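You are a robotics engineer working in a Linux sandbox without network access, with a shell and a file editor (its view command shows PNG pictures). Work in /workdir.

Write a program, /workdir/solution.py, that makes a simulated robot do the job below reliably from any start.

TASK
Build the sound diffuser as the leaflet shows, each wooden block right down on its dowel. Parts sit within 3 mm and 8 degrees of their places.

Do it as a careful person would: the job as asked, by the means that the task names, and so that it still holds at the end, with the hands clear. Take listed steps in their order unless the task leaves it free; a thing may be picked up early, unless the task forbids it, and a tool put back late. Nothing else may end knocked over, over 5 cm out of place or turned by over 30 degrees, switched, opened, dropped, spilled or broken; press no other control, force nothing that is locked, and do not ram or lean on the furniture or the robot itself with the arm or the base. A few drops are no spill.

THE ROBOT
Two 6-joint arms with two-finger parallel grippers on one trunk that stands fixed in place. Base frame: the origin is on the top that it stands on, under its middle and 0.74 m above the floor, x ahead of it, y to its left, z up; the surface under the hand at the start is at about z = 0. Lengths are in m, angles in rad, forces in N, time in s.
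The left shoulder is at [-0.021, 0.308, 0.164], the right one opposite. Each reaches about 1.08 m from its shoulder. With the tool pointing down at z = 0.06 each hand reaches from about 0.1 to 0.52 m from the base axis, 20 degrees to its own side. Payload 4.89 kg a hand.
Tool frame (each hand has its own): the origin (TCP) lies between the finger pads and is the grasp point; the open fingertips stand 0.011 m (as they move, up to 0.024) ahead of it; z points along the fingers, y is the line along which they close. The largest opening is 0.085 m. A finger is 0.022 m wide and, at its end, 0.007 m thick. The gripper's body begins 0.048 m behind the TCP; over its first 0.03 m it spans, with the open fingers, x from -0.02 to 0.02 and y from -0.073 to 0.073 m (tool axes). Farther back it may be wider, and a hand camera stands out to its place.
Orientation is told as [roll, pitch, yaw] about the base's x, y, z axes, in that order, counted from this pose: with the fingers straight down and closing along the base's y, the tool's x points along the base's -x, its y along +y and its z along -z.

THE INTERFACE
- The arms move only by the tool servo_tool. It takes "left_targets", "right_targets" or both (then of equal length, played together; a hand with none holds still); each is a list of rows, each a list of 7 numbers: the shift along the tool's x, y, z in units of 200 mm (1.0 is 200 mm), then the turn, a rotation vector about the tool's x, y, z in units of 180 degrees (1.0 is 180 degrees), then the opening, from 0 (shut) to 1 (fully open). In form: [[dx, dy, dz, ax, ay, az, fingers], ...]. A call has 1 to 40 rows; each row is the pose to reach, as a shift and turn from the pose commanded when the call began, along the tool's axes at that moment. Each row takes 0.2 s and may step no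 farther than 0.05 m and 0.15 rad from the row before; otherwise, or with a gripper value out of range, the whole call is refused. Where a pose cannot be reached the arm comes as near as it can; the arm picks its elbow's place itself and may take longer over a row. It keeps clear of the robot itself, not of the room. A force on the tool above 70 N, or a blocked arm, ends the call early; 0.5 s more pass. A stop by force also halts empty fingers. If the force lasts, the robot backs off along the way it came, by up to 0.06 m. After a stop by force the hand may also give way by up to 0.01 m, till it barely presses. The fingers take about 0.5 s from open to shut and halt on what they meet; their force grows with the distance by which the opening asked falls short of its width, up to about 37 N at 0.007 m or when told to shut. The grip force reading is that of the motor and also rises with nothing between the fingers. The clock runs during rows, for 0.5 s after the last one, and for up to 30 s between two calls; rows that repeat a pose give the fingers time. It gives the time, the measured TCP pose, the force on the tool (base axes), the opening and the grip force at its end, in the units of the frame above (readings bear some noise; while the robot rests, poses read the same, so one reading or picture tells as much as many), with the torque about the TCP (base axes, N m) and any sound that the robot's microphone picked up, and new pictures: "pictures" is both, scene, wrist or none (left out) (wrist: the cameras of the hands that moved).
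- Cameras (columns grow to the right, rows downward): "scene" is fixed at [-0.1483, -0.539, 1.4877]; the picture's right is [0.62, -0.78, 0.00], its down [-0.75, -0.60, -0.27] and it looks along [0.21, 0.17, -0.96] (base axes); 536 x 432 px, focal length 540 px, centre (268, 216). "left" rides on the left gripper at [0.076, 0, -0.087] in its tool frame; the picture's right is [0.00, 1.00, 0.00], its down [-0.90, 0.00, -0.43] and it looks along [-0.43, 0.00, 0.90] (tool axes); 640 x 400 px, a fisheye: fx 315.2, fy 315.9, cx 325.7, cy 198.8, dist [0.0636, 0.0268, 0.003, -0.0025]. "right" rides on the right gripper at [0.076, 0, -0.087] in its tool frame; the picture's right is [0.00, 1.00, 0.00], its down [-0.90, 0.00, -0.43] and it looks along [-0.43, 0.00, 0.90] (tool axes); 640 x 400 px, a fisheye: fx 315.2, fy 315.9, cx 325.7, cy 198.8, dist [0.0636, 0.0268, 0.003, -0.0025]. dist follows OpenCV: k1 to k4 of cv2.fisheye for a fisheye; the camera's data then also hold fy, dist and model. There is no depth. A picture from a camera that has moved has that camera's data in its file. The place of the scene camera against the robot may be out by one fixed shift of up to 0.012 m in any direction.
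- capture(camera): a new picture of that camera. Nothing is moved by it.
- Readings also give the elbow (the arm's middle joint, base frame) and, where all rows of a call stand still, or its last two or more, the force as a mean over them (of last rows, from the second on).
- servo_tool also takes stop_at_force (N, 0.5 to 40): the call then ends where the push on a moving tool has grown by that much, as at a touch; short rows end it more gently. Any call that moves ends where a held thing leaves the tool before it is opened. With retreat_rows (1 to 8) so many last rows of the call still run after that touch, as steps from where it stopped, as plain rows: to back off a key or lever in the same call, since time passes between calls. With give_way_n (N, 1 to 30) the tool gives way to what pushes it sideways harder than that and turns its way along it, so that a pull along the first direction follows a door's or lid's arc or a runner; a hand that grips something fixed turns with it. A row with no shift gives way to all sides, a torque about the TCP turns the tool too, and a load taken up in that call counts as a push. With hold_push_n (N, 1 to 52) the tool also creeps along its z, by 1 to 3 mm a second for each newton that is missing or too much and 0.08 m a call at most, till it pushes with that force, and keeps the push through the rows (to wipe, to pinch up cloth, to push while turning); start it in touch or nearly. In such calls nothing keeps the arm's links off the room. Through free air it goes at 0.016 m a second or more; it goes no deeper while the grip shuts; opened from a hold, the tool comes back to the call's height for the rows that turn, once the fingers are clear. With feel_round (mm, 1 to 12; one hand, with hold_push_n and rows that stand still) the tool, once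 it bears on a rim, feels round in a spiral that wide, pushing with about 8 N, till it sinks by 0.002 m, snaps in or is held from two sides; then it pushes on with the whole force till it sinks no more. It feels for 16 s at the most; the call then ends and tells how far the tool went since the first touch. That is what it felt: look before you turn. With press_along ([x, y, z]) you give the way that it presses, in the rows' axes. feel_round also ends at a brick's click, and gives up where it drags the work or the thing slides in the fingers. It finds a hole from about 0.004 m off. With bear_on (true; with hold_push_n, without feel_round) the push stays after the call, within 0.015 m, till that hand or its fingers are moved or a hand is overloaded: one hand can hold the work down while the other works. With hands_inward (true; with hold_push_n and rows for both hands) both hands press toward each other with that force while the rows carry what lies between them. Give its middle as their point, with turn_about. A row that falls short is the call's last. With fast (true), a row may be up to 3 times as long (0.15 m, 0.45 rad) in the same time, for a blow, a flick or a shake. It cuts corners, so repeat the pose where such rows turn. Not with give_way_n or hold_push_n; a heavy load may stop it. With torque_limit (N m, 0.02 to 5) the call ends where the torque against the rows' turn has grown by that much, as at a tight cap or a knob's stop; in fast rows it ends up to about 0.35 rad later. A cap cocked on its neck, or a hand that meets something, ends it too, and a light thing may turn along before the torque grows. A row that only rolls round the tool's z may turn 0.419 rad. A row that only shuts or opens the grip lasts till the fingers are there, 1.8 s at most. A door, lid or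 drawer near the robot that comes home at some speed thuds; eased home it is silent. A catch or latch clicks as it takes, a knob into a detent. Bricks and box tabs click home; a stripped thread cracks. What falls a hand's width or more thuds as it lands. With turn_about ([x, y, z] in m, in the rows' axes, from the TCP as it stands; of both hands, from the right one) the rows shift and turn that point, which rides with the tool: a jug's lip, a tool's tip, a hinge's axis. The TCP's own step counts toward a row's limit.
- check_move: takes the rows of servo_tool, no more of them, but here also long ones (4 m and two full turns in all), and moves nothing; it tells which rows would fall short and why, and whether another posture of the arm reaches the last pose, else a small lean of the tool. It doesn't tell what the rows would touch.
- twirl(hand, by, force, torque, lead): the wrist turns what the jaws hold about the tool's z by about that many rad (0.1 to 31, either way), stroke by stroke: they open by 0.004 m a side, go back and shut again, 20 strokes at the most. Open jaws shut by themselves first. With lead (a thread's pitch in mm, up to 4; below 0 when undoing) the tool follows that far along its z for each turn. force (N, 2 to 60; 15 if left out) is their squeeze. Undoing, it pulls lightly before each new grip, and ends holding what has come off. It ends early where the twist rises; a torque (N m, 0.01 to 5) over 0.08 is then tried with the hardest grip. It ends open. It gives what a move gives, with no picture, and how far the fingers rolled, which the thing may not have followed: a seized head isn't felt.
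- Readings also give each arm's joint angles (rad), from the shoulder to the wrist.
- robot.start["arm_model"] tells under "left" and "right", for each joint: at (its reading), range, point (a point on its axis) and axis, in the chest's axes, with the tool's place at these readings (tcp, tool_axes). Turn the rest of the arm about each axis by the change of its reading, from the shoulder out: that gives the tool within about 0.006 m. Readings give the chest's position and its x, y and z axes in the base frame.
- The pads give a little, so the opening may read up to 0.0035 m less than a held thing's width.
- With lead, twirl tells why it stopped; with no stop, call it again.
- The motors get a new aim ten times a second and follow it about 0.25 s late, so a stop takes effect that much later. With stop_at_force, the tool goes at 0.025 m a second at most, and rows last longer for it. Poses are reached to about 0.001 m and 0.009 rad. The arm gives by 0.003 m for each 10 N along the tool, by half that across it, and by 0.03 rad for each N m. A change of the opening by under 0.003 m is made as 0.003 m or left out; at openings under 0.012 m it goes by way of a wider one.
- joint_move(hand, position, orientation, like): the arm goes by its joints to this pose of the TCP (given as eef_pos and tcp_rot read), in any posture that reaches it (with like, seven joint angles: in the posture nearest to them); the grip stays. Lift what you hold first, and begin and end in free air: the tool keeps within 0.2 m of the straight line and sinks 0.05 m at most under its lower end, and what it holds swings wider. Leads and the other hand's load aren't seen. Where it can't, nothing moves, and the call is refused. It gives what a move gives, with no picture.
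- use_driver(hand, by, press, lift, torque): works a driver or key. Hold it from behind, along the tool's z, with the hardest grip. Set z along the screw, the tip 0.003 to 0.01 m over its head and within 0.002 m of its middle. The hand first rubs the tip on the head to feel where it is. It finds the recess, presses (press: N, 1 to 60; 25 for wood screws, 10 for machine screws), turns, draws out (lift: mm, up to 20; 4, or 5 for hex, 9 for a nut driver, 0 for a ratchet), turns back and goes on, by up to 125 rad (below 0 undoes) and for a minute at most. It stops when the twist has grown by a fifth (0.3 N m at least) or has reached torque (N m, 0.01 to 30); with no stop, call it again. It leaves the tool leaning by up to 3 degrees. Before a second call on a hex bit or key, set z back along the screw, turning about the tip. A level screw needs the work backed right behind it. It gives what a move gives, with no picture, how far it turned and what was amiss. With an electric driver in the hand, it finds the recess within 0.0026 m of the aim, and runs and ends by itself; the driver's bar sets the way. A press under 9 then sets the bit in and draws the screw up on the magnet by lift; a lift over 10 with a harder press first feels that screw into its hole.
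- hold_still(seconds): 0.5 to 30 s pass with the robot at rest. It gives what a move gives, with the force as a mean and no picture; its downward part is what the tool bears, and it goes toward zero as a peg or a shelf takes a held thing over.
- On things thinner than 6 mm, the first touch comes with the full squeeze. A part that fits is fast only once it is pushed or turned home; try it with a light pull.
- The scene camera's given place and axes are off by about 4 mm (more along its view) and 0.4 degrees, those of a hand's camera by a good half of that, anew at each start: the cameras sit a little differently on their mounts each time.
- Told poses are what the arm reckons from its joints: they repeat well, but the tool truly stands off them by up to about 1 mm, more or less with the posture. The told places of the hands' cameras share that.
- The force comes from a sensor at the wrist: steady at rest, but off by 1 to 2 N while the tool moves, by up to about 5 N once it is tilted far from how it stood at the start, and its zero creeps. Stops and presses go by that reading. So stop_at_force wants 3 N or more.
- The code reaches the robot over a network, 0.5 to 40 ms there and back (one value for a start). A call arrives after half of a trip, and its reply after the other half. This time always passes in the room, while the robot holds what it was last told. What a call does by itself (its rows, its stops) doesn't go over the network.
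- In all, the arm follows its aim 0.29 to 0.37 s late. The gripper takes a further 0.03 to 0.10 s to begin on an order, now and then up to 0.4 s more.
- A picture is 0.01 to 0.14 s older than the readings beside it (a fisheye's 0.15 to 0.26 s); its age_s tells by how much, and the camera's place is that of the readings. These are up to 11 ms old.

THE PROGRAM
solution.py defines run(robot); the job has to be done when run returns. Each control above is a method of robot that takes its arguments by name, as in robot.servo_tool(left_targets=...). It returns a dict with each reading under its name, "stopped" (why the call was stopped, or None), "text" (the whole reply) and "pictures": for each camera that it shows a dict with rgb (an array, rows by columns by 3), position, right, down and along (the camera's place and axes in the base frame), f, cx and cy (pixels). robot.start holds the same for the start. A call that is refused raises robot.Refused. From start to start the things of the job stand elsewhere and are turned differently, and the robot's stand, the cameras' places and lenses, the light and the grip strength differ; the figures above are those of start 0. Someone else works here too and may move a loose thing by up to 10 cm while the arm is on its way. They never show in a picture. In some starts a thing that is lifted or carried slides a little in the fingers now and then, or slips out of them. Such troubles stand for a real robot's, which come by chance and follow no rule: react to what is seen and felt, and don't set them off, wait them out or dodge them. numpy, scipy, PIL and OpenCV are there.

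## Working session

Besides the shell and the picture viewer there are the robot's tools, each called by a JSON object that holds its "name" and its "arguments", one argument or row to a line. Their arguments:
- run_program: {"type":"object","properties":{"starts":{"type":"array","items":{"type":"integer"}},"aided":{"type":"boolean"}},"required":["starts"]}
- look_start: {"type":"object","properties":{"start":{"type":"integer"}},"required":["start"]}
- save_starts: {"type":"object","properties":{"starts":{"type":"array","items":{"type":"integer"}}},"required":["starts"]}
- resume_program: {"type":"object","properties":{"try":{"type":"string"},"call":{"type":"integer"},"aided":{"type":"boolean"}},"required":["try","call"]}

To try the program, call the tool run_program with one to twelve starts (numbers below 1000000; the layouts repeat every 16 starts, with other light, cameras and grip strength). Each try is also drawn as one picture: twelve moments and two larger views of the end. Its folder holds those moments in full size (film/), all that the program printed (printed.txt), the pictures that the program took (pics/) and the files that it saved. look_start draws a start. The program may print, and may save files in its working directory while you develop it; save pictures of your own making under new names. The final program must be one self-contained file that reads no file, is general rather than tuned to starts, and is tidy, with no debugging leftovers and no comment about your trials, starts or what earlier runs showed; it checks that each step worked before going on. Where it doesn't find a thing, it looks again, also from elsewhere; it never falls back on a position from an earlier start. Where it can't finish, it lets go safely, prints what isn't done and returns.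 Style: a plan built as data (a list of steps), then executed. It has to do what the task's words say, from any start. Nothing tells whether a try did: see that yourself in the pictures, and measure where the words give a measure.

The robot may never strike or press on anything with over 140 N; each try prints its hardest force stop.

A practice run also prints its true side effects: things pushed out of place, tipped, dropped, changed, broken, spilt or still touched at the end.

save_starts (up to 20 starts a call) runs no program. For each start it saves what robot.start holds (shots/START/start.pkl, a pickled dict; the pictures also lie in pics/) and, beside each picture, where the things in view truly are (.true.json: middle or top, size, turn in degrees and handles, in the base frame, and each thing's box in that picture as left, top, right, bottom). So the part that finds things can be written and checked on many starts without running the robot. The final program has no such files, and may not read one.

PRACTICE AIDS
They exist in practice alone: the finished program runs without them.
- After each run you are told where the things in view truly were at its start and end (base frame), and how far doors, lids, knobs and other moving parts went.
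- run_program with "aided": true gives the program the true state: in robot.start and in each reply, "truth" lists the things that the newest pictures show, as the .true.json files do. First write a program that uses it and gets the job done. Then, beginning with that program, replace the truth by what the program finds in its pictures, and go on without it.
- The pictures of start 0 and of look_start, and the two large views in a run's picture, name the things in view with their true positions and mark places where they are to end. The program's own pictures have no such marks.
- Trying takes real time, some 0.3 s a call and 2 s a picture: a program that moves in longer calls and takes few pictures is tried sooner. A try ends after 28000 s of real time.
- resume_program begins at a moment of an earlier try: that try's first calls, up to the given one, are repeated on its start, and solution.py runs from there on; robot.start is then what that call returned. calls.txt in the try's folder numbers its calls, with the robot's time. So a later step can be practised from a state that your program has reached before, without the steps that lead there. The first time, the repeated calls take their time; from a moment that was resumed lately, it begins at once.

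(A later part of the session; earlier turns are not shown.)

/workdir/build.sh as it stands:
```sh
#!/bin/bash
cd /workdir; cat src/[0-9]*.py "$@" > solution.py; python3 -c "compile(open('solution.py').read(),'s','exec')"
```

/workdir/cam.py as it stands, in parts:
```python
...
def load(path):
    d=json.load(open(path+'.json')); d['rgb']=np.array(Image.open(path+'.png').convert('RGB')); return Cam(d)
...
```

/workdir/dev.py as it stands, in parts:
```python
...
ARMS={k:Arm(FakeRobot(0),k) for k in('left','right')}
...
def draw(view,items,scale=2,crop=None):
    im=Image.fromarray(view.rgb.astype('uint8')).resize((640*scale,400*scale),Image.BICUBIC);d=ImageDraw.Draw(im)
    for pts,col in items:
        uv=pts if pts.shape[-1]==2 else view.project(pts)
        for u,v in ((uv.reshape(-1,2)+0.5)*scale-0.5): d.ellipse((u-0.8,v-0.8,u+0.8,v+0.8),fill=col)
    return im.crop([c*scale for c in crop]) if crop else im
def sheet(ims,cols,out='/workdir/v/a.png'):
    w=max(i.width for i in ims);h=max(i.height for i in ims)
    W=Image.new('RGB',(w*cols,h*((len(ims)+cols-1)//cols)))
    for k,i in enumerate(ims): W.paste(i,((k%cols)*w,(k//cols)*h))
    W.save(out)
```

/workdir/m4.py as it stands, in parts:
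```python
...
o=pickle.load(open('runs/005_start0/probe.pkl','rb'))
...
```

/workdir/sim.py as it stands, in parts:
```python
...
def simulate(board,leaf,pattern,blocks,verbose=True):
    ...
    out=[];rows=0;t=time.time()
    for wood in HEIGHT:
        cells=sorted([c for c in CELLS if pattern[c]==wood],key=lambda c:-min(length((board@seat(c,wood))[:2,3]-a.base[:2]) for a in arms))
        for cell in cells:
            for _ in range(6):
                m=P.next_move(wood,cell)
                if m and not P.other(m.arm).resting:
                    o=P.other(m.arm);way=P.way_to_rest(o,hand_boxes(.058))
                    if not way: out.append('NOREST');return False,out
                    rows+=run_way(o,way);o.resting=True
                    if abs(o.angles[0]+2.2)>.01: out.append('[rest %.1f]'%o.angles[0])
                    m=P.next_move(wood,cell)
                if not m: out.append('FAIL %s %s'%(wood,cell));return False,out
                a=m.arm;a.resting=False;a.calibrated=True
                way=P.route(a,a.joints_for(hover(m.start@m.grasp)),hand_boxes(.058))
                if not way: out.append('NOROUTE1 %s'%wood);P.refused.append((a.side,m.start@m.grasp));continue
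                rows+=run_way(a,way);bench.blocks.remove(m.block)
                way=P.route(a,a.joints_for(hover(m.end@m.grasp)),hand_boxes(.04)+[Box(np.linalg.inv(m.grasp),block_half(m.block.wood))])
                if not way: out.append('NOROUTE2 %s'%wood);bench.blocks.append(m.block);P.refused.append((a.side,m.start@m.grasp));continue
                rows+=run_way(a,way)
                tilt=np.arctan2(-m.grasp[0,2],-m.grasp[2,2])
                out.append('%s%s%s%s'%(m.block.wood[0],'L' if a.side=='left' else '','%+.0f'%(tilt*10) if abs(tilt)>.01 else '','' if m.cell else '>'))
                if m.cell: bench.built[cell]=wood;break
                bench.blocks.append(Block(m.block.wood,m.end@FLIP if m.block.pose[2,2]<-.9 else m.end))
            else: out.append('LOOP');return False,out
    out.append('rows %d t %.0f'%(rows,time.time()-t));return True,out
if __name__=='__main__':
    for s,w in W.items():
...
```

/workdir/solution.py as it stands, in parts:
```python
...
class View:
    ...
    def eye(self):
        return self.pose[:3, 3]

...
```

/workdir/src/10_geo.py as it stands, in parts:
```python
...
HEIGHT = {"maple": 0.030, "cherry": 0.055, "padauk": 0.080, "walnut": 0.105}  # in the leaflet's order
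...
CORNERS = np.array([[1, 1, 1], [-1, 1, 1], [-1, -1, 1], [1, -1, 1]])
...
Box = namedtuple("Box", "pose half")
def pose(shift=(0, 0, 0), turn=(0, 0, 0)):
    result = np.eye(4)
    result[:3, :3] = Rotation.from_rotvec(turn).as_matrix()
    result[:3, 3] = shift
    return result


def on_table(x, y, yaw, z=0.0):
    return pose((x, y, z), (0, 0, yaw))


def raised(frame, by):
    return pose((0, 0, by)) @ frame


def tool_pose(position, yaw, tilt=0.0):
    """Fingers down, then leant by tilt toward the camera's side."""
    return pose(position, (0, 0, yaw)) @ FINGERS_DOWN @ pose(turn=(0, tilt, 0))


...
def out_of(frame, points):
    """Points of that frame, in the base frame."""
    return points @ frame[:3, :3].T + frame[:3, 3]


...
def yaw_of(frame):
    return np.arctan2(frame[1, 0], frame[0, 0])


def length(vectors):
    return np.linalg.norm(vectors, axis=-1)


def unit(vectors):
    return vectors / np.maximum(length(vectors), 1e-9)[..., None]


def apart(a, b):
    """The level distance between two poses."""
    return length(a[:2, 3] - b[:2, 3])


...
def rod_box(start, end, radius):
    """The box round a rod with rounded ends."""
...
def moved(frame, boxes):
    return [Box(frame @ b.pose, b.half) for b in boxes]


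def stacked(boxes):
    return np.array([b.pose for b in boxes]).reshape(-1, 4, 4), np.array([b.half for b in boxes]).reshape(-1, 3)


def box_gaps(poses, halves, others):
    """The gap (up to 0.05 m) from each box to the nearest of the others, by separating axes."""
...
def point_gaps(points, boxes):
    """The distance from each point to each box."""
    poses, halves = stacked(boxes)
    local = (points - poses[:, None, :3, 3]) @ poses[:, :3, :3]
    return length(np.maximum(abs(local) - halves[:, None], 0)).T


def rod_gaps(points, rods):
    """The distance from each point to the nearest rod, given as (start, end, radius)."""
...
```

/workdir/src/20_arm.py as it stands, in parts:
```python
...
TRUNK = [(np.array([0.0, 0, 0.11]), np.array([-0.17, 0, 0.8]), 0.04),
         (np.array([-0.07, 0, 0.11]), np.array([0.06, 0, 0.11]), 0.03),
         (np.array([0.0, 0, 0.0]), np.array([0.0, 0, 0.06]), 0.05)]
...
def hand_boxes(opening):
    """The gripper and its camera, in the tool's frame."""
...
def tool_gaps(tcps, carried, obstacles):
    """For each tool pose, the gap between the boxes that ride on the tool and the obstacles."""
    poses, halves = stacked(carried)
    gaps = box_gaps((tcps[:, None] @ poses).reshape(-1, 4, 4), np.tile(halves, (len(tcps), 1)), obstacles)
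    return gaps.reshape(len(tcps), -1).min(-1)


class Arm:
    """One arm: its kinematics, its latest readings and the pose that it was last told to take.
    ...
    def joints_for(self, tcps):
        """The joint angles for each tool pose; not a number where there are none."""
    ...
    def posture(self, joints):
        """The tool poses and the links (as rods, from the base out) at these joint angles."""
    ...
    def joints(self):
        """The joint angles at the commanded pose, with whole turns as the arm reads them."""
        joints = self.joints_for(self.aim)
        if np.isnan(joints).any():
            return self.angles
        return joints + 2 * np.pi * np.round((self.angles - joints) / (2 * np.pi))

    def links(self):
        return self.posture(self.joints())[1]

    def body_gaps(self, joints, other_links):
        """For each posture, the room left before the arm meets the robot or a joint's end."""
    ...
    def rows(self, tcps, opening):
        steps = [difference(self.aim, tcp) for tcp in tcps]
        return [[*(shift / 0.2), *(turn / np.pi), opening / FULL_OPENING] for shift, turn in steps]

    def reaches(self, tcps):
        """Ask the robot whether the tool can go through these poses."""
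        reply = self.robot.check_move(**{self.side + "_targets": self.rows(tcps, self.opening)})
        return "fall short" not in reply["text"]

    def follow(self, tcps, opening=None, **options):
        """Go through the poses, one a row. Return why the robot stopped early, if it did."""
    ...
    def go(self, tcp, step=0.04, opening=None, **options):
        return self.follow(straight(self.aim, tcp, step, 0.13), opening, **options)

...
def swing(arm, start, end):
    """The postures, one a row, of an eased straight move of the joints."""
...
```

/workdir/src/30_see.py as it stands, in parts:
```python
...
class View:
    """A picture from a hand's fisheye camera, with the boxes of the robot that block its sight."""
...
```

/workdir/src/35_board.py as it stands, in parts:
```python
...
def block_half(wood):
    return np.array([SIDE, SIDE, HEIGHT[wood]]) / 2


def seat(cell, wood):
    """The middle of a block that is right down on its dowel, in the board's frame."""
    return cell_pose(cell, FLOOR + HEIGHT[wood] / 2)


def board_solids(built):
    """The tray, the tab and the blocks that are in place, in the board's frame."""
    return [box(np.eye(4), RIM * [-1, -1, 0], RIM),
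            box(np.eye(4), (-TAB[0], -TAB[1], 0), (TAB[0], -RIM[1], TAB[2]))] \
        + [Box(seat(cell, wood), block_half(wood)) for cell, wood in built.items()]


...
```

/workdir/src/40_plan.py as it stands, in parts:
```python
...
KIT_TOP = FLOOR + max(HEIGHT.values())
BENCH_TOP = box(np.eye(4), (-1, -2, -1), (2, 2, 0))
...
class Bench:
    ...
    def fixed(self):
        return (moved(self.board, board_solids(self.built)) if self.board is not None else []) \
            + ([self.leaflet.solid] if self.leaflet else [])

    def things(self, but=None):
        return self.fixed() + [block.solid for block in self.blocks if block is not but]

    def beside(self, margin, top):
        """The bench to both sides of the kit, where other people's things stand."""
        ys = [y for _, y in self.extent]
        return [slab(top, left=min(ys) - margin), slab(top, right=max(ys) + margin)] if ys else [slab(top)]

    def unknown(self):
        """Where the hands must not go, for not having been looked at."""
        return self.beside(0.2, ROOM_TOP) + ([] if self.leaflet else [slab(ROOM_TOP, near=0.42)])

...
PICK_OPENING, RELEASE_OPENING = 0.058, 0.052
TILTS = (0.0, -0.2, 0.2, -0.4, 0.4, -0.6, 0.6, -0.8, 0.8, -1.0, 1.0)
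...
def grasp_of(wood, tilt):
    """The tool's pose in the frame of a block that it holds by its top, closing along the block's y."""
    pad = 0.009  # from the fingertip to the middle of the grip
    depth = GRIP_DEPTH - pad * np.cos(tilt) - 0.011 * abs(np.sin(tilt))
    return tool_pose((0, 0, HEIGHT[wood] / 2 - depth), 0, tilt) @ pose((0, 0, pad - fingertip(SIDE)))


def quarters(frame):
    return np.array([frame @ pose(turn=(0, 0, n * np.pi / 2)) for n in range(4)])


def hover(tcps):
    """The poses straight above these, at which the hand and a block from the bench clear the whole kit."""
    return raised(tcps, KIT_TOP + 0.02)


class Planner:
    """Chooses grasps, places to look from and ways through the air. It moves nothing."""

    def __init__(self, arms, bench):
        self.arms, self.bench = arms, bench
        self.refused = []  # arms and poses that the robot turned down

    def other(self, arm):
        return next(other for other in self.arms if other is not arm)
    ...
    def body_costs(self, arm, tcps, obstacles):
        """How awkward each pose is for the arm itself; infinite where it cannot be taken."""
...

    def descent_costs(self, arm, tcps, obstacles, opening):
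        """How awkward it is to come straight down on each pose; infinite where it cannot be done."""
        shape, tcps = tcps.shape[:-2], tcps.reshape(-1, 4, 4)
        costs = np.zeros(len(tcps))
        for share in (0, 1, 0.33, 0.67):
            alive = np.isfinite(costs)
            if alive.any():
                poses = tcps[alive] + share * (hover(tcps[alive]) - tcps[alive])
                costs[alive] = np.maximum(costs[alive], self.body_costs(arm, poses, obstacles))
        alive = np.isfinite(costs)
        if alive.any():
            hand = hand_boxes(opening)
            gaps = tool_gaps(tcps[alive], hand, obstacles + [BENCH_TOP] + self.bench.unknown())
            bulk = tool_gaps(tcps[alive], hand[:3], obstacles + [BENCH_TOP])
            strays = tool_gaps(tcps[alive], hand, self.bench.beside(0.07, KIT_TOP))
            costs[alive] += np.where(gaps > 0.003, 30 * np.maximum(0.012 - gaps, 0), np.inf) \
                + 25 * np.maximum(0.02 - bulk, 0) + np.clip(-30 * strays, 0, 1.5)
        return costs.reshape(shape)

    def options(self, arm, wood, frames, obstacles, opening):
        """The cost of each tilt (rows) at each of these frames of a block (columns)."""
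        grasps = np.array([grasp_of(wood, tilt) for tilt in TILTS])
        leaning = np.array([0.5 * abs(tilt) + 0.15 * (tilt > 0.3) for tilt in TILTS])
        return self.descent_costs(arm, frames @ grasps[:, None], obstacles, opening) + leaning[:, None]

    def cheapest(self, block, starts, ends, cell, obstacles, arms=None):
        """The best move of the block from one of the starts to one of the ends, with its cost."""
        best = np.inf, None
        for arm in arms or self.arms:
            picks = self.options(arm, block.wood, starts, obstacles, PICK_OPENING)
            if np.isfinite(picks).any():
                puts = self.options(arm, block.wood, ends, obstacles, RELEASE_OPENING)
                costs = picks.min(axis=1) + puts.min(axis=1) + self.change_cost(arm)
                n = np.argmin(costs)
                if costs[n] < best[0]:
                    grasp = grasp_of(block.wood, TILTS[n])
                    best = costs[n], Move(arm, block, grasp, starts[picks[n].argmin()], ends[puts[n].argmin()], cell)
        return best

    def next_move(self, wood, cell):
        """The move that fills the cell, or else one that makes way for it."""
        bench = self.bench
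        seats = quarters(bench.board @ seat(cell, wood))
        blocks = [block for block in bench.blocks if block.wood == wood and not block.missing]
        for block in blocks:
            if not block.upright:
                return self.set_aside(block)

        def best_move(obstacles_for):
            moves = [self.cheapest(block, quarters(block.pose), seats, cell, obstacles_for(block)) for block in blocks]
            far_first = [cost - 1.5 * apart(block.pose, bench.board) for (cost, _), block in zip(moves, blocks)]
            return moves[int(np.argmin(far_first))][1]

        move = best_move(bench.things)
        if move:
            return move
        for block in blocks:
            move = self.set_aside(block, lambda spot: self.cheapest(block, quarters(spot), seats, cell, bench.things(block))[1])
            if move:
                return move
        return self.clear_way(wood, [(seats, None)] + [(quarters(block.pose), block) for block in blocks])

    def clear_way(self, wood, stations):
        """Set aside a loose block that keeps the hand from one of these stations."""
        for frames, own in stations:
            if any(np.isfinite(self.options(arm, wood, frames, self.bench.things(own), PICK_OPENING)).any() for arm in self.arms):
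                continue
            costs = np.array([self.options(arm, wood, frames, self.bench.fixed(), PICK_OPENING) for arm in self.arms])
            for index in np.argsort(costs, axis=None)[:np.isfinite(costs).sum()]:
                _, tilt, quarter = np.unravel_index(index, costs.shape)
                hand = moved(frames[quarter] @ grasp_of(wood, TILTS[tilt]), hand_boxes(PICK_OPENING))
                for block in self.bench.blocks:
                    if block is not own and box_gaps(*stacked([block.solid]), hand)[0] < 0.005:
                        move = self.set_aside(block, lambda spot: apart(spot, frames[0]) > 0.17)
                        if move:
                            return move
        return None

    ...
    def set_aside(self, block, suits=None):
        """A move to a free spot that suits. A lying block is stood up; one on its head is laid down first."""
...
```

```bash
cd /workdir && cat > t12.py <<'E'
exec(open('dev.py').read())
W=pickle.load(open('worlds.pkl','rb'))
a=ARMS['right'];o=ARMS['left']
def parts(a,q,other):
    tcps, rods = a.posture(q)
    hand = [((0, -0.05, -0.05), (0, 0.05, -0.05), 0.02), ((0.03, 0, -0.1), (0.08, 0, -0.095), 0.022),((0, -0.03, 0.01), (0, 0.03, 0.01), 0.011)]
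    hand = [((tcps @ (*x, 1))[:, :3], (tcps @ (*y, 1))[:, :3], r) for x, y, r in hand];g={}
    for i,(s,e,r) in enumerate(rods[2:]+hand):
        p=np.linspace(s,e,9,axis=1);n=['up','elb','fore','w1','w2','w3','knuck','cam','fing'][i]
        g[n+'-trunk']=rod_gaps(p,TRUNK).min()-r;g[n+'-other']=rod_gaps(p,other).min()-r-.055
        if i>=3:
            for j in range(3): g[n+'-'+['base','sh','up'][j]]=rod_gaps(p,rods[j:j+1]).min()-r-.043
    k=min(g,key=g.get);return '%s %.0f'%(k,g[k]*1000)
for s in (2,6):
    w,p=min(W[s][3],key=lambda b:length(b[1][:2,3]-a.base[:2]));print(s,w,p[:2,3],yaw_of(p))
    for t in(.4,.6,.8,1.):
        for k,f in enumerate(quarters(p)):
          for sg in(1,-1):
            T=f@grasp_of(w,t*sg)
            if (T[:2,2]@unit(p[:2,3]-a.base[:2]))>-.1: continue
            print(t*sg,k,[parts(a,a.joints_for(raised(T,h))[None],o.posture(REST)[1]) for h in(0,.05,.1,.14)])
E
python3 t12.py; grep -n "probe\|check_move" m4.py src/e2.py | head
```

```text
2 cherry [ 0.1178 -0.5409] 0.442006366817833
-0.4 1 ['knuck-sh -6', 'knuck-sh -21', 'fing-sh -19', 'fing-sh -17']
0.4 3 ['cam-sh -40', 'knuck-sh -21', 'fing-sh -19', 'fing-sh -17']
-0.6 1 ['knuck-sh 17', 'knuck-sh 3', 'fing-sh -9', 'fing-sh -6']
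0.6 3 ['cam-sh -10', 'knuck-sh 3', 'fing-sh -9', 'fing-sh -6']
-0.8 1 ['fing-base 23', 'fing-sh 13', 'fing-sh -2', 'fing-sh 0']
0.8 3 ['cam-sh 18', 'fing-sh 13', 'fing-sh -2', 'fing-sh 0']
-1.0 1 ['fing-base 23', 'fing-sh 17', 'fing-sh 2', 'fing-sh 4']
1.0 3 ['fing-base 23', 'fing-sh 17', 'fing-sh 2', 'fing-sh 4']
6 cherry [ 0.151 -0.326] 0.4633703732509807
0.4 0 ['cam-sh -58', 'cam-sh -33', 'fing-sh -31', 'fing-sh -28']
0.4 1 ['w1-base -36', 'knuck-sh -45', 'knuck-sh -34', 'fing-sh -14']
-0.4 2 ['knuck-sh -12', 'knuck-sh -28', 'fing-sh -31', 'fing-sh -28']
-0.4 3 ['w1-base -36', 'knuck-sh -45', 'knuck-sh -34', 'fing-sh -14']
0.6 0 ['cam-sh -27', 'cam-sh -6', 'fing-sh -21', 'fing-sh -18']
0.6 1 ['knuck-base -15', 'knuck-sh -26', 'knuck-sh -20', 'fing-base -10']
-0.6 2 ['knuck-sh 10', 'knuck-sh -5', 'fing-sh -21', 'fing-sh -18']
-0.6 3 ['knuck-base -15', 'knuck-sh -26', 'knuck-sh -20', 'fing-base -10']
0.8 0 ['cam-sh 2', 'fing-sh 2', 'fing-sh -15', 'fing-sh -12']
0.8 1 ['fing-base -10', 'knuck-sh -13', 'knuck-sh -11', 'fing-base -10']
-0.8 2 ['fing-base 13', 'fing-sh 2', 'fing-sh -15', 'fing-sh -12']
-0.8 3 ['fing-base -10', 'knuck-sh -13', 'knuck-sh -11', 'fing-base -10']
1.0 0 ['fing-base 13', 'fing-sh 6', 'fing-sh -11', 'fing-sh -9']
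1.0 1 ['fing-base -10', 'fing-base -10', 'fing-base -10', 'fing-base -9']
-1.0 2 ['fing-base 13', 'fing-sh 6', 'fing-sh -11', 'fing-sh -9']
-1.0 3 ['fing-base -10', 'fing-base -10', 'fing-base -10', 'fing-base -9']
m4.py:20:o=pickle.load(open('runs/005_start0/probe.pkl','rb'))
src/e2.py:16:        c=robot.check_move(right_targets=R.rows(poses))
src/e2.py:18:    pickle.dump(out,open('probe.pkl','wb'));print('time',time.time()-t0)
```

```bash
cd /workdir && python3 - <<'E'
s=open('src/40_plan.py').read()
a=s.index("def hover(");b=s.index("class Planner")
s=s[:a]+'''def hover(arm, tcps, on_board):
    """The poses above these at which the hand and its block clear the whole kit.

    Close to the arm's own base, the way up from the bench slants as the hand leans, round the shoulder.
    """
    slanted = (length(tcps[..., :2, 3] - arm.base[:2]) < 0.18) & (not on_board)
    result = raised(tcps, KIT_TOP + 0.02)
    result[..., :2, 3] -= 0.11 * tcps[..., :2, 2] * slanted[..., None]
    return result


'''+s[b:]
a=s.index("    def descent_costs(");b=s.index("    def cheapest(")
s=s[:a]+'''    def options(self, arm, wood, frames, obstacles, on_board):
        """The cost of coming down with each tilt (rows) on each frame of a block (columns); infinite if it cannot be done."""
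        grasps = np.repeat([grasp_of(wood, tilt) for tilt in TILTS], len(frames), axis=0)
        tcps = np.tile(frames, (len(TILTS), 1, 1)) @ grasps
        rises = hover(arm, tcps, on_board) - tcps
        hand = hand_boxes(RELEASE_OPENING if on_board else PICK_OPENING)
        costs = np.zeros(len(tcps))
        for share in (0, 1, 0.25, 0.5, 0.75):
            alive = np.isfinite(costs)
            if alive.any():
                poses = tcps[alive] + share * rises[alive]
                cost = self.body_costs(arm, poses, obstacles)
                if share and not on_board:
                    cost[tool_gaps(poses @ np.linalg.inv(grasps[alive]), [Box(np.eye(4), block_half(wood))], obstacles) < 0] = np.inf
                costs[alive] = np.maximum(costs[alive], cost)
        alive = np.isfinite(costs)
        if alive.any():
            gaps = tool_gaps(tcps[alive], hand, obstacles + [BENCH_TOP] + self.bench.unknown())
            bulk = tool_gaps(tcps[alive], hand[:3], obstacles + [BENCH_TOP])
            strays = tool_gaps(tcps[alive], hand, self.bench.beside(0.07, KIT_TOP))
            costs[alive] += np.where(gaps > 0.003, 30 * np.maximum(0.012 - gaps, 0), np.inf) \\
                + 25 * np.maximum(0.02 - bulk, 0) + np.clip(-30 * strays, 0, 1.5)
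        return costs.reshape(len(TILTS), -1) + [[0.5 * abs(tilt) + 0.15 * (tilt > 0.3)] for tilt in TILTS]

'''+s[b:]
s=s.replace("starts, obstacles, PICK_OPENING)","starts, obstacles, False)").replace("ends, obstacles, RELEASE_OPENING)","ends, obstacles, cell is not None)")
s=s.replace("self.bench.things(own), PICK_OPENING)","self.bench.things(own), not own)").replace("self.bench.fixed(), PICK_OPENING)","self.bench.fixed(), not own)")
s=s.replace("cell, obstacles, arms=None):","cell, obstacles):").replace("for arm in arms or self.arms:","for arm in self.arms:")
a=s.index("        def best_move(");b=s.index("        for block in blocks:\n            move = self.set_aside(block, lambda")
s=s[:a]+'''        moves = [self.cheapest(block, quarters(block.pose), seats, cell, bench.things(block)) for block in blocks]
        moves = [(cost - 1.5 * apart(move.start, bench.board), move) for cost, move in moves if move]
        if moves:
            return min(moves, key=lambda choice: choice[0])[1]
'''+s[b:]
s=s.replace("return self.set_aside(block)\n\n        moves","return self.set_aside(block)\n        moves")
open('src/40_plan.py','w').write(s)
s=open('sim.py').read()
s=s.replace("hover(m.start@m.grasp)","hover(a,m.start@m.grasp,False)").replace("hover(m.end@m.grasp)","hover(a,m.end@m.grasp,m.cell is not None)")
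s=s[:s.index("if __name__")]+'''def random_world(seed):
    r=np.random.default_rng(seed);board,leaf,pattern,blocks=W[list(W)[seed%len(W)]]
    while True:
        dy=r.uniform(-.52,0)-board[1,3];S=pose((0,dy,0))
        B=S@board@pose((*r.uniform(-.02,.02,2),0),(0,0,r.choice([0,0,0,r.uniform(-3.14,3.14)])))
        bases=[rod_box(np.array([.06,y,0]),np.array([.06,y,.1]),.07) for y in(-.42,.42)]
        lf=Box(S@leaf[0],leaf[1])
        pts=lambda p,h:point_gaps(np.array([[.06,-.42,.01],[.06,.42,.01],[0,0,.01]]),[Box(p,h)]).min()
        if min(pts(b.pose,b.half) for b in moved(B,board_solids({})))>.095 and box_gaps(*stacked(moved(B,board_solids({}))),[lf]).min()>.01: break
    out=[]
    for w,p in blocks:
        for k in range(500):
            q=on_table(*((S@p)[:2,3]+r.normal(size=2)*(.015+k*.001)),r.uniform(-3,3),HEIGHT[w]/2)
            if .03<q[0,3]<.5 and pts(q,block_half(w))>(.098 if w!='walnut' else .21) and box_gaps(q[None],block_half(w)[None],moved(B,board_solids({}))+[lf]+[Box(b,block_half(v)) for v,b in out])[0]>.012: break
        out.append((w,q))
    return B,tuple(lf),pattern,out
if __name__=='__main__':
    if len(sys.argv)==1:
        for s,w in W.items():
            ok,out=simulate(*w);print(s,' '.join(out),flush=True)
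    else:
        for s in range(int(sys.argv[1]),int(sys.argv[2])):
            w=random_world(s);ok,out=simulate(*w)
            print(s,w[0][:2,3].round(2),'ok %d'%sum('>' in o for o in out) if ok and not any('NO' in o for o in out) else ' '.join(out),flush=True)
'''
open('sim.py','w').write(s)
E
export OMP_NUM_THREADS=1 OPENBLAS_NUM_THREADS=1; (timeout 560 python3 sim.py; timeout 300 python3 sim.py 100 112) > /tmp/s1.txt 2>&1 & timeout 500 python3 sim.py 0 24 > /tmp/s2.txt 2>&1; wait; cat /tmp/s1.txt /tmp/s2.txt
```

```text
0 m m m m-2 p> c-2> m-4 c c c c-2 c-6 p p p p p+2 w w w w w-2 rows 1244 t 12
2 m m m c> m+8 p> p> m-4 c c c c-4 FAIL cherry (4, 0)
5 m m m-2 m-2 m-2 c c c c-2 c-4 p p p p-4 p-4 w w-2 w w-2 w-4 rows 926 t 8
6 m m-2 m m-4 p> m+6> m-4 c c c c-4 p> c-6 p p p p p-2 w w w w w rows 987 t 14
10 m m m-2 mL-2> m-2 p> c-2> m-4 c c c c-2 c> c-4 p p p p p-6 w w w w+2 w-4 rows 1463 t 15
11 m m m-2 m-2 p> p> c-2> m-4 c c c-2 c w> c-4 p p p p p-2 w w w w w-4 rows 1206 t 13
12 m m m m+2 p> w> m+4 c c c-2 c c-4 p p p p p+8 w w w w w-10> [rest 0.2] w-8> w-4 rows 1157 t 13
14 m m m mL cL> mL-2 cL cL cL cL c-2 p p p p p w w w w w rows 1268 t 15
100 [ 0.29 -0.09] m m m+2 m-2 p> m-4 c c c-2 c-6 NOROUTE1 cherry NOROUTE1 cherry NOROUTE1 cherry NOROUTE1 cherry NOROUTE1 cherry FAIL cherry (2, 0)
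101 [ 0.28 -0.02] ok 0
102 [ 0.19 -0.18] m m m-2 m-2 p> m-4 c c+2 c c-2 c-6 p p p p pL-2 wL wL wL wL-6 NOROUTE2 walnut NOROUTE2 walnut NOROUTE2 walnut NOROUTE2 walnut NOROUTE2 walnut NOROUTE2 walnut LOOP
103 [ 0.28 -0.35] ok 3
104 [ 0.29 -0.09] ok 1
105 [ 0.25 -0.21] ok 4
106 [ 0.31 -0.02] ok 0
107 [ 0.26 -0.18] ok 2
108 [ 0.29 -0.09] m m m m-4 m-2 c c c-6 NOROUTE1 cherry NOROUTE1 cherry FAIL cherry (2, 0)
109 [ 0.3  -0.22] ok 3
110 [ 0.18 -0.16] ok 2
111 [ 0.31 -0.48] ok 0
0 [ 0.29 -0.18] ok 0
1 [ 0.25 -0.27] ok 2
2 [ 0.28 -0.39] ok 0
3 [ 0.27 -0.46] m m m-2 m-4 p> m+2> m+10 c c c c+2 c-4 p p p p+2 FAIL padauk (1, 0)
4 [ 0.29 -0.01] ok 1
5 [ 0.3 -0.1] ok 5
6 [ 0.19 -0.18] ok 3
7 [ 0.31 -0.21] ok 3
8 [ 0.3  -0.37] ok 3
9 [ 0.27 -0.06] ok 1
10 [ 0.29 -0.04] ok 0
11 [ 0.25 -0.02] ok 1
12 [ 0.3 -0.4] ok 1
13 [ 0.3  -0.05] ok 3
14 [ 0.2  -0.21] m m m-2 m+4 p> m-4 c c c c c-4 p p p p pL-4 wL wL wL-4 wL-6 NOROUTE1 walnut NOROUTE1 walnut NOROUTE1 walnut NOROUTE2 walnut NOROUTE1 walnut NOROUTE1 walnut LOOP
15 [ 0.29 -0.17] ok 1
16 [ 0.29 -0.22] ok 2
17 [ 0.27 -0.07] ok 0
18 [ 0.29 -0.22] ok 3
19 [ 0.26 -0.16] ok 2
20 [ 0.28 -0.39] m m m-2 m-4 FAIL maple (0, 0)
21 [ 0.29 -0.1 ] ok 1
22 [ 0.2  -0.22] ok 3
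23 [ 0.28 -0.16] ok 3
```

```bash
cd /workdir && cat > t13.py <<'E'
import sys
src=open('sim.py').read().split("if __name__")[0].replace("return False,out","globals().update(P=P,bench=bench,wood=wood,cell=cell,arms=arms);return False,out")
exec(src)
def plot(name):
    im=Image.new('RGB',(1300,650),'white');d=ImageDraw.Draw(im);by=bench.board[1,3]
    f=lambda p:(650-(p[1]-by)*1100,620-(p[0]+.05)*1100*.9)
    f=lambda p:(650-(p[1]-by)*1100,600-(p[0])*1100)
    col=dict(maple='khaki',cherry='orange',padauk='red',walnut='saddlebrown')
    for b in bench.fixed(): d.polygon([f(p) for p in out_of(b.pose,CORNERS*b.half)],outline='black')
    for c,w in bench.built.items(): d.polygon([f(p) for p in out_of(bench.board@seat(c,w),CORNERS*.02)],fill=col[w])
    d.polygon([f(p) for p in out_of(bench.board@seat(cell,wood),CORNERS*.02)],outline='blue',width=3)
    for b in bench.blocks: d.polygon([f(p) for p in out_of(b.pose,CORNERS*.02)],fill=col[b.wood])
    for a in arms: x,y=f(a.base);d.ellipse((x-66,y-66,x+66,y+66),outline='black')
    d.text((5,5),name,fill='black');return im.resize((900,450))
ims=[]
for name in sys.argv[1:]:
    w=W[int(name[1:])] if name[0]=='s' else random_world(int(name))
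    ok,out=simulate(*w)
    print(name,out[-3:])
    if ok: continue
    ims.append(plot(name))
    for a in arms:
        print(' seat',a.side,P.options(a,wood,quarters(bench.board@seat(cell,wood)),bench.things(),True).min(1).round(1),P.options(a,wood,quarters(bench.board@seat(cell,wood)),bench.fixed(),True).min(1).round(1))
        for b in bench.blocks:
            if b.wood==wood: print(' pick',a.side,P.options(a,wood,quarters(b.pose),bench.things(b),False).min(1).round(1),P.options(a,wood,quarters(b.pose),bench.fixed(),False).min(1).round(1))
sheet(ims,2)
E
OMP_NUM_THREADS=1 python3 t13.py s2 3 20 100 102 14 | sed 's/ inf/ -/g; s/  */ /g'
```

```text
s2 ['c', 'c-4', 'FAIL cherry (4, 0)']
 seat right [inf - - - - - - - - - -] [inf - - - - - - - - - -]
 pick right [inf - - - - 0.3 - 0.4 0.6 0.7 0.6] [inf - - - - 0.3 - 0.4 0.6 0.7 0.6]
 seat left [inf - - - - - - - - - -] [inf - - - - - - - - - -]
 pick left [inf - - - - - - - - - -] [inf - - - - - - - - - -]
3 ['p', 'p+2', 'FAIL padauk (1, 0)']
 seat right [inf - - - - - - - - - -] [inf - - - - - - - - - -]
 pick right [0.1 0.1 0.3 0.3 0.4 - 1. - - 0.7 0.9] [0. 0.1 0.1 0.2 0.4 0.3 0.4 0.4 0.6 0.5 0.6]
 seat left [inf - - - - - - - - - -] [inf - - - - - - - - - -]
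 pick left [0.1 0.1 0.1 0.2 0.4 0.3 0.4 0.4 0.6 0.6 0.7] [0. 0.1 0.1 0.2 0.4 0.3 0.4 0.4 0.6 0.5 0.6]
20 ['m-2', 'm-4', 'FAIL maple (0, 0)']
 seat right [inf - - - - - - - - - -] [inf - - - - - - - - - -]
 pick right [0.2 0.7 0.7 - - - - - - - -] [0. 0.1 0.1 0.2 0.4 0.3 0.4 0.5 0.6 - 0.7]
 seat left [inf - - - - - - - - - -] [inf - - - - - - - - - -]
 pick left [inf - - - - - - - - - -] [inf - - - - - - - - - -]
100 ['NOROUTE1 cherry', 'NOROUTE1 cherry', 'FAIL cherry (2, 0)']
 seat right [0. 0.1 0.1 0.2 0.4 0.3 0.4 0.5 0.6 0.7 0.8] [0. 0.1 0.1 0.2 0.4 0.3 0.4 0.5 0.6 0.7 0.8]
 pick right [inf - - - - - - - - - -] [inf - - - - - - - - - -]
 seat left [0. 0.1 0.1 0.2 0.4 0.3 0.4 0.4 0.6 - -] [0. 0.1 0.1 0.2 0.4 0.3 0.4 0.4 0.6 - -]
 pick left [inf - - - - - - - - - -] [inf - - - - - - - - - -]
102 ['NOROUTE2 walnut', 'NOROUTE2 walnut', 'LOOP']
 seat right [0.3 0.3 0.3 0.5 0.6 - - - - - -] [0.3 0.3 0.3 0.5 0.6 - - - - - -]
 pick right [inf - 0.4 0.5 0.6 0.5 0.7 0.5 0.6 0.5 0.6] [inf - 0.4 0.5 0.6 0.5 0.7 0.5 0.6 0.5 0.6]
 seat left [0.1 0.3 0.3 0.5 0.6 - - - - - -] [0.1 0.3 0.3 0.5 0.6 - - - - - -]
 pick left [inf - - - - 0.3 0.4 0.5 0.6 - -] [inf - - - - 0.3 0.4 0.5 0.6 - -]
14 ['NOROUTE1 walnut', 'NOROUTE1 walnut', 'LOOP']
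 seat right [0.1 0.2 0.2 0.3 0.4 0.4 0.5 0.5 0.6 0.7 0.8] [0.1 0.2 0.2 0.3 0.4 0.4 0.5 0.5 0.6 0.7 0.8]
 pick right [inf - - - - - - - 0.8 0.7 0.6] [inf - - - - - - - 0.8 0.7 0.6]
 seat left [0.1 0.2 0.2 0.3 0.4 0.4 0.6 0.6 0.8 0.8 0.9] [0.1 0.2 0.2 0.3 0.4 0.4 0.6 0.6 0.8 0.8 0.9]
 pick left [inf - - - - - - - - - -] [inf - - - - - - - - - -]
```

View /workdir/v/a.png

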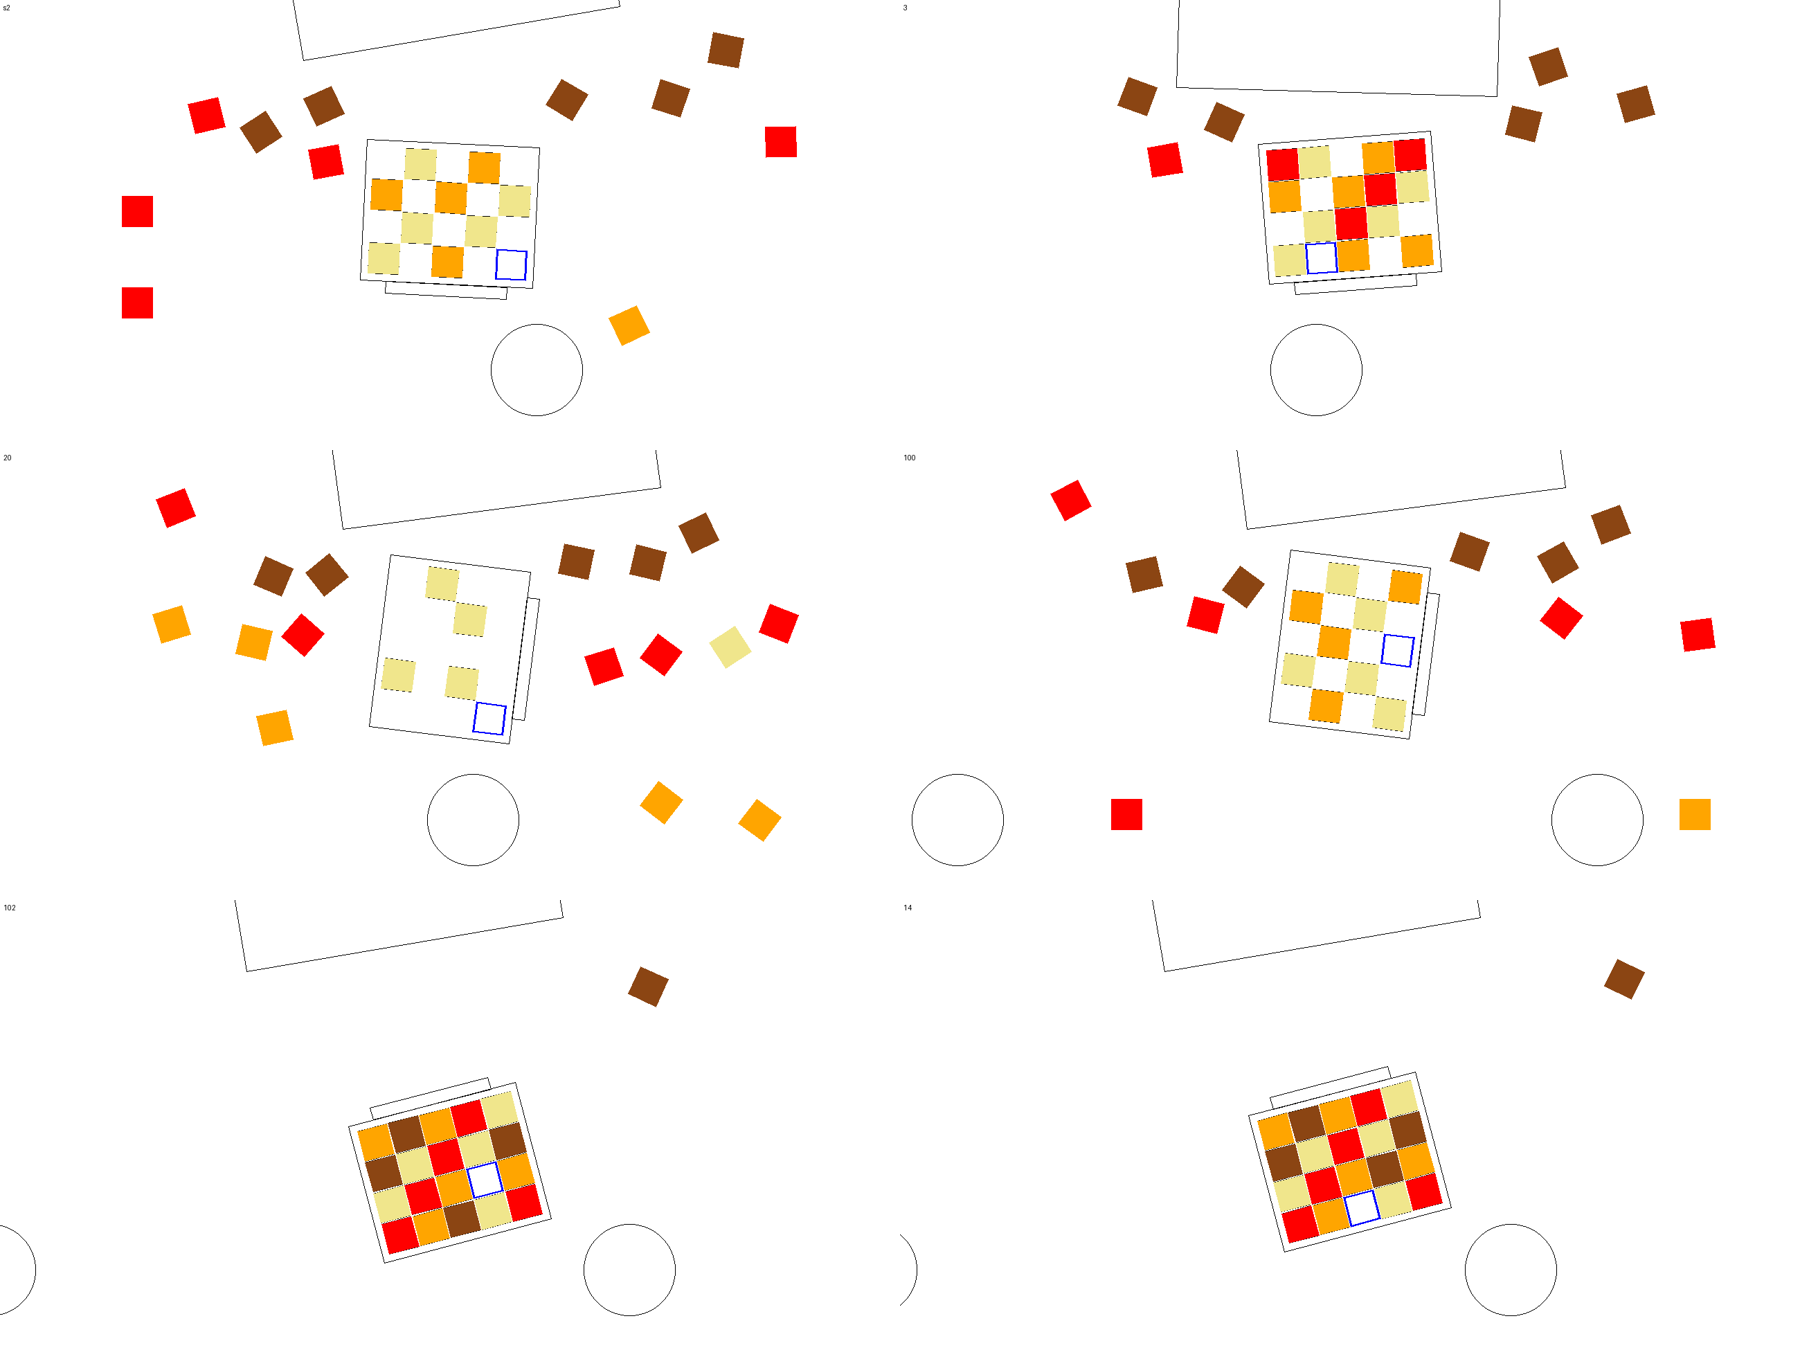

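```bash
cd /workdir && cat > src/e4.py <<'E'
import pickle
def run(robot):
    arms=[Arm(robot,s) for s in('right','left')];R,L=arms
    for a in arms: a.go(raised(a.aim,0.42-a.aim[2,3]))
    def to(a,q): a.follow(list(a.posture(swing(a,a.joints(),q))[0]))
    pics=[]
    to(R,R.joints_for(tool_pose((0.3,-0.25,0.42),0)))
    to(L,L.joints_for(tool_pose((0.3,0.22,0.45),-np.pi/2,1.2)))
    for yaw,op in((0,0.058),(np.pi/2,0.058),(np.pi,0.04),(np.pi/2,0.085)):
        R.go(tool_pose((0.3,-0.0,0.36),yaw),opening=op)
        L.follow([L.aim]*3,pictures='wrist');pics.append(dict(pic=L.reply['pictures']['left'],tcp=L.tcp,other=R.tcp,width=R.width,side='left'))
    pickle.dump(pics,open('hand.pkl','wb'))
    R.go(tool_pose((0.3,-0.25,0.42),0),opening=0.045)
    to(L,REST)
    out=[];r=np.random.default_rng(1)
    for yaw in (0,np.pi):
        sg=1 if yaw else -1
        to(R,R.joints_for(tool_pose((0.28,-0.42,0.28),yaw if not yaw else 3.0,0.6*sg)))
        n=0
        while n<600:
            rad=r.uniform(.1,.17);T=tool_pose((R.base[0]+rad,R.base[1],r.uniform(.03,.26)),(yaw if not yaw else 3.1416)+r.uniform(-.8,.8),sg*r.uniform(.35,1.05))
            q=R.joints_for(T)
            if not np.isfinite(q).all() or (T[:2,2]@[1,0])>0: 
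                n+=0.01;continue
            g=R.body_gaps(q[None],L.links())[0]
            if not -.045<g<.012: continue
            n+=1;out.append((T,g,robot.check_move(right_targets=R.rows([T],R.opening))['text']))
    pickle.dump(out,open('probe.pkl','wb'));print(len(out))
E
python3 - <<'E'
exec(open('/workdir/dev.py').read())
print(tool_pose((0,0,0),0,-0.6)[:3,2],tool_pose((0,0,0),0,0.6)[:3,2],tool_pose((0,0,0),-np.pi/2,1.2)[:3,:3])
a=ARMS['left'];q=a.joints_for(tool_pose((0.3,0.22,0.45),-np.pi/2,1.2));print(q)
q=a.joints_for(tool_pose((0.3,0.22,0.45),np.pi/2,1.2));print(q,tool_pose((0,0,0),np.pi/2,1.2)[:3,:3])
E
```

```text
[ 0.5646  0.     -0.8253] [-0.5646  0.     -0.8253] [[-0.      1.     -0.    ]
 [ 0.3624  0.      0.932 ]
 [ 0.932   0.     -0.3624]]
[ 0.7795  0.0735  1.4022  0.4101  2.2956 -0.3515]
[-0.6947 -0.5712  1.88    0.2838  0.7727  0.4102] [[-0.     -1.     -0.    ]
 [-0.3624  0.     -0.932 ]
 [ 0.932   0.     -0.3624]]
```

```bash
cd /workdir && sed -i 's/sg=1 if yaw else -1/sg=-1 if yaw else 1/; s/tool_pose((0.3,0.22,0.45),-np.pi\/2,1.2)/tool_pose((0.38,0.13,0.45),np.pi\/2,1.75)/; s/(0.3,-0.0,0.36)/(0.38,-0.1,0.40)/' src/e4.py && python3 - <<'E'
exec(open('/workdir/dev.py').read())
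a=ARMS['left'];R=ARMS['right'];q=a.joints_for(tool_pose((0.38,0.13,0.45),np.pi/2,1.75));print(q,a.body_gaps(q[None],R.posture(R.joints_for(tool_pose((0.38,-0.1,0.40),0)))[1]))
print(pickle.load(open('shots/14/start.pkl','rb'))['left_eef_pos'])
E
./build.sh src/e4.py
```

```text
[-0.2654 -0.0642  1.8905 -0.3489  0.3191 -0.5804] [0.1178]
[0.4705, 0.4167, 0.311]
```

{"name": "run_program", "arguments": {
  "starts": [1],
  "aided": true
}}

```text
start 1: the program ran to its end; ended at 83 s after 1217 calls; force stops 0; side effects: none; picture: runs/008_start1/film.png
truly, at the start (base frame, m): dowel board middle [0.265, -0.077, 0.016], turned -88.0 degrees; padauk block middle [0.375, -0.496, 0.04], turned -52.0 degrees; maple block middle [0.164, -0.319, 0.015], turned 117.0 degrees; walnut block middle [0.448, -0.381, 0.053], turned -97.0 degrees; cherry block middle [0.26, -0.586, 0.028], turned 76.0 degrees; padauk block middle [0.26, -0.307, 0.04], turned -92.0 degrees; cherry block middle [0.053, -0.301, 0.028], turned -107.0 degrees; walnut block middle [0.334, -0.341, 0.053], turned -91.0 degrees; cherry block middle [0.383, 0.324, 0.028], turned -123.0 degrees; padauk block middle [0.279, -0.232, 0.04], turned -84.0 degrees; maple block middle [0.111, -0.245, 0.015], turned -112.0 degrees; walnut block middle [0.376, -0.273, 0.053], turned -74.0 degrees; maple block middle [0.277, 0.343, 0.015], turned -65.0 degrees; padauk block middle [0.254, 0.257, 0.04], turned -83.0 degrees; maple block middle [0.047, 0.196, 0.015], turned -112.0 degrees; walnut block middle [0.354, 0.193, 0.053], turned -58.0 degrees
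truly, at the end (base frame, m): dowel board middle [0.265, -0.077, 0.016], turned -88.0 degrees; padauk block middle [0.375, -0.496, 0.04], turned -52.0 degrees; maple block middle [0.164, -0.319, 0.015], turned 117.0 degrees; walnut block middle [0.448, -0.381, 0.053], turned -97.0 degrees; cherry block middle [0.26, -0.586, 0.028], turned 76.0 degrees; padauk block middle [0.26, -0.307, 0.04], turned -92.0 degrees; cherry block middle [0.053, -0.301, 0.028], turned -107.0 degrees; walnut block middle [0.334, -0.341, 0.053], turned -91.0 degrees; cherry block middle [0.383, 0.324, 0.028], turned -123.0 degrees; padauk block middle [0.279, -0.232, 0.04], turned -84.0 degrees; maple block middle [0.111, -0.245, 0.015], turned -112.0 degrees; walnut block middle [0.376, -0.273, 0.053], turned -74.0 degrees; maple block middle [0.277, 0.343, 0.015], turned -65.0 degrees; padauk block middle [0.254, 0.257, 0.04], turned -83.0 degrees; maple block middle [0.047, 0.196, 0.015], turned -112.0 degrees; walnut block middle [0.354, 0.193, 0.053], turned -58.0 degrees
1200
```

```bash
cd /workdir && cat > t14.py <<'E'
exec(open('dev.py').read())
import re,collections
o=pickle.load(open('runs/008_start1/probe.pkl','rb'))
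g=np.array([x[1] for x in o]);ok=np.array(['fall short' not in x[2] for x in o])
for lo in np.arange(-.045,.012,.005): m=(g>=lo)&(g<lo+.005);print(round(lo,3),m.sum(),ok[m].mean().round(2),end=' | ')
print();print(collections.Counter(re.sub(r'[-\d.]+','#',x[2])[:330] for x in o).most_common(6))
print([x[2] for x in o if 'fall short' in x[2]][0])
ims=[]
for e in pickle.load(open('runs/008_start1/hand.pkl','rb')):
    v=View(e['pic'],np.eye(4),[],[]);items=[]
    for b in moved(e['other'],hand_boxes(e['width'])):
        for ax,p,q in product(range(3),(1,-1),(1,-1)): items.append((out_of(b.pose,np.roll(np.array([[t,p,q] for t in np.linspace(-1,1,14)]),ax,1)*b.half),'lime'))
    v.rgb=255*(v.rgb/255)**.5
    ims.append(draw(v,items,3,(170,0,490,280)).rotate(180))
sheet(ims,2)
E
python3 t14.py
```

```text
-0.045 48 0.06 | -0.04 86 0.12 | -0.035 94 0.19 | -0.03 122 0.42 | -0.025 102 0.59 | -0.02 122 0.67 | -0.015 132 0.8 | -0.01 100 0.89 | -0.005 106 0.92 | -0.0 129 0.97 | 0.005 114 1.0 | 0.01 45 1.0 | 
[('every row is in reach', 800), ("right hand would fall short: row # (row #: the arm would meet the robot's body; short by # m and # rad; no clear posture reaches the last pose from here; it does with the tool turned by [#, #, #] rad about the base axes)", 259), ("right hand would fall short: row # (row #: the arm would meet the robot's body; short by # m and # rad; no clear posture reaches the last pose from here)", 139), ("right hand would fall short: row # (row #: the arm would meet the robot's body; short by # m and # rad; another posture of the arm reaches the last pose)", 2)]
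right hand would fall short: row 1 (row 1: the arm would meet the robot's body; short by 0.013 m and 0.017 rad; another posture of the arm reaches the last pose)
```

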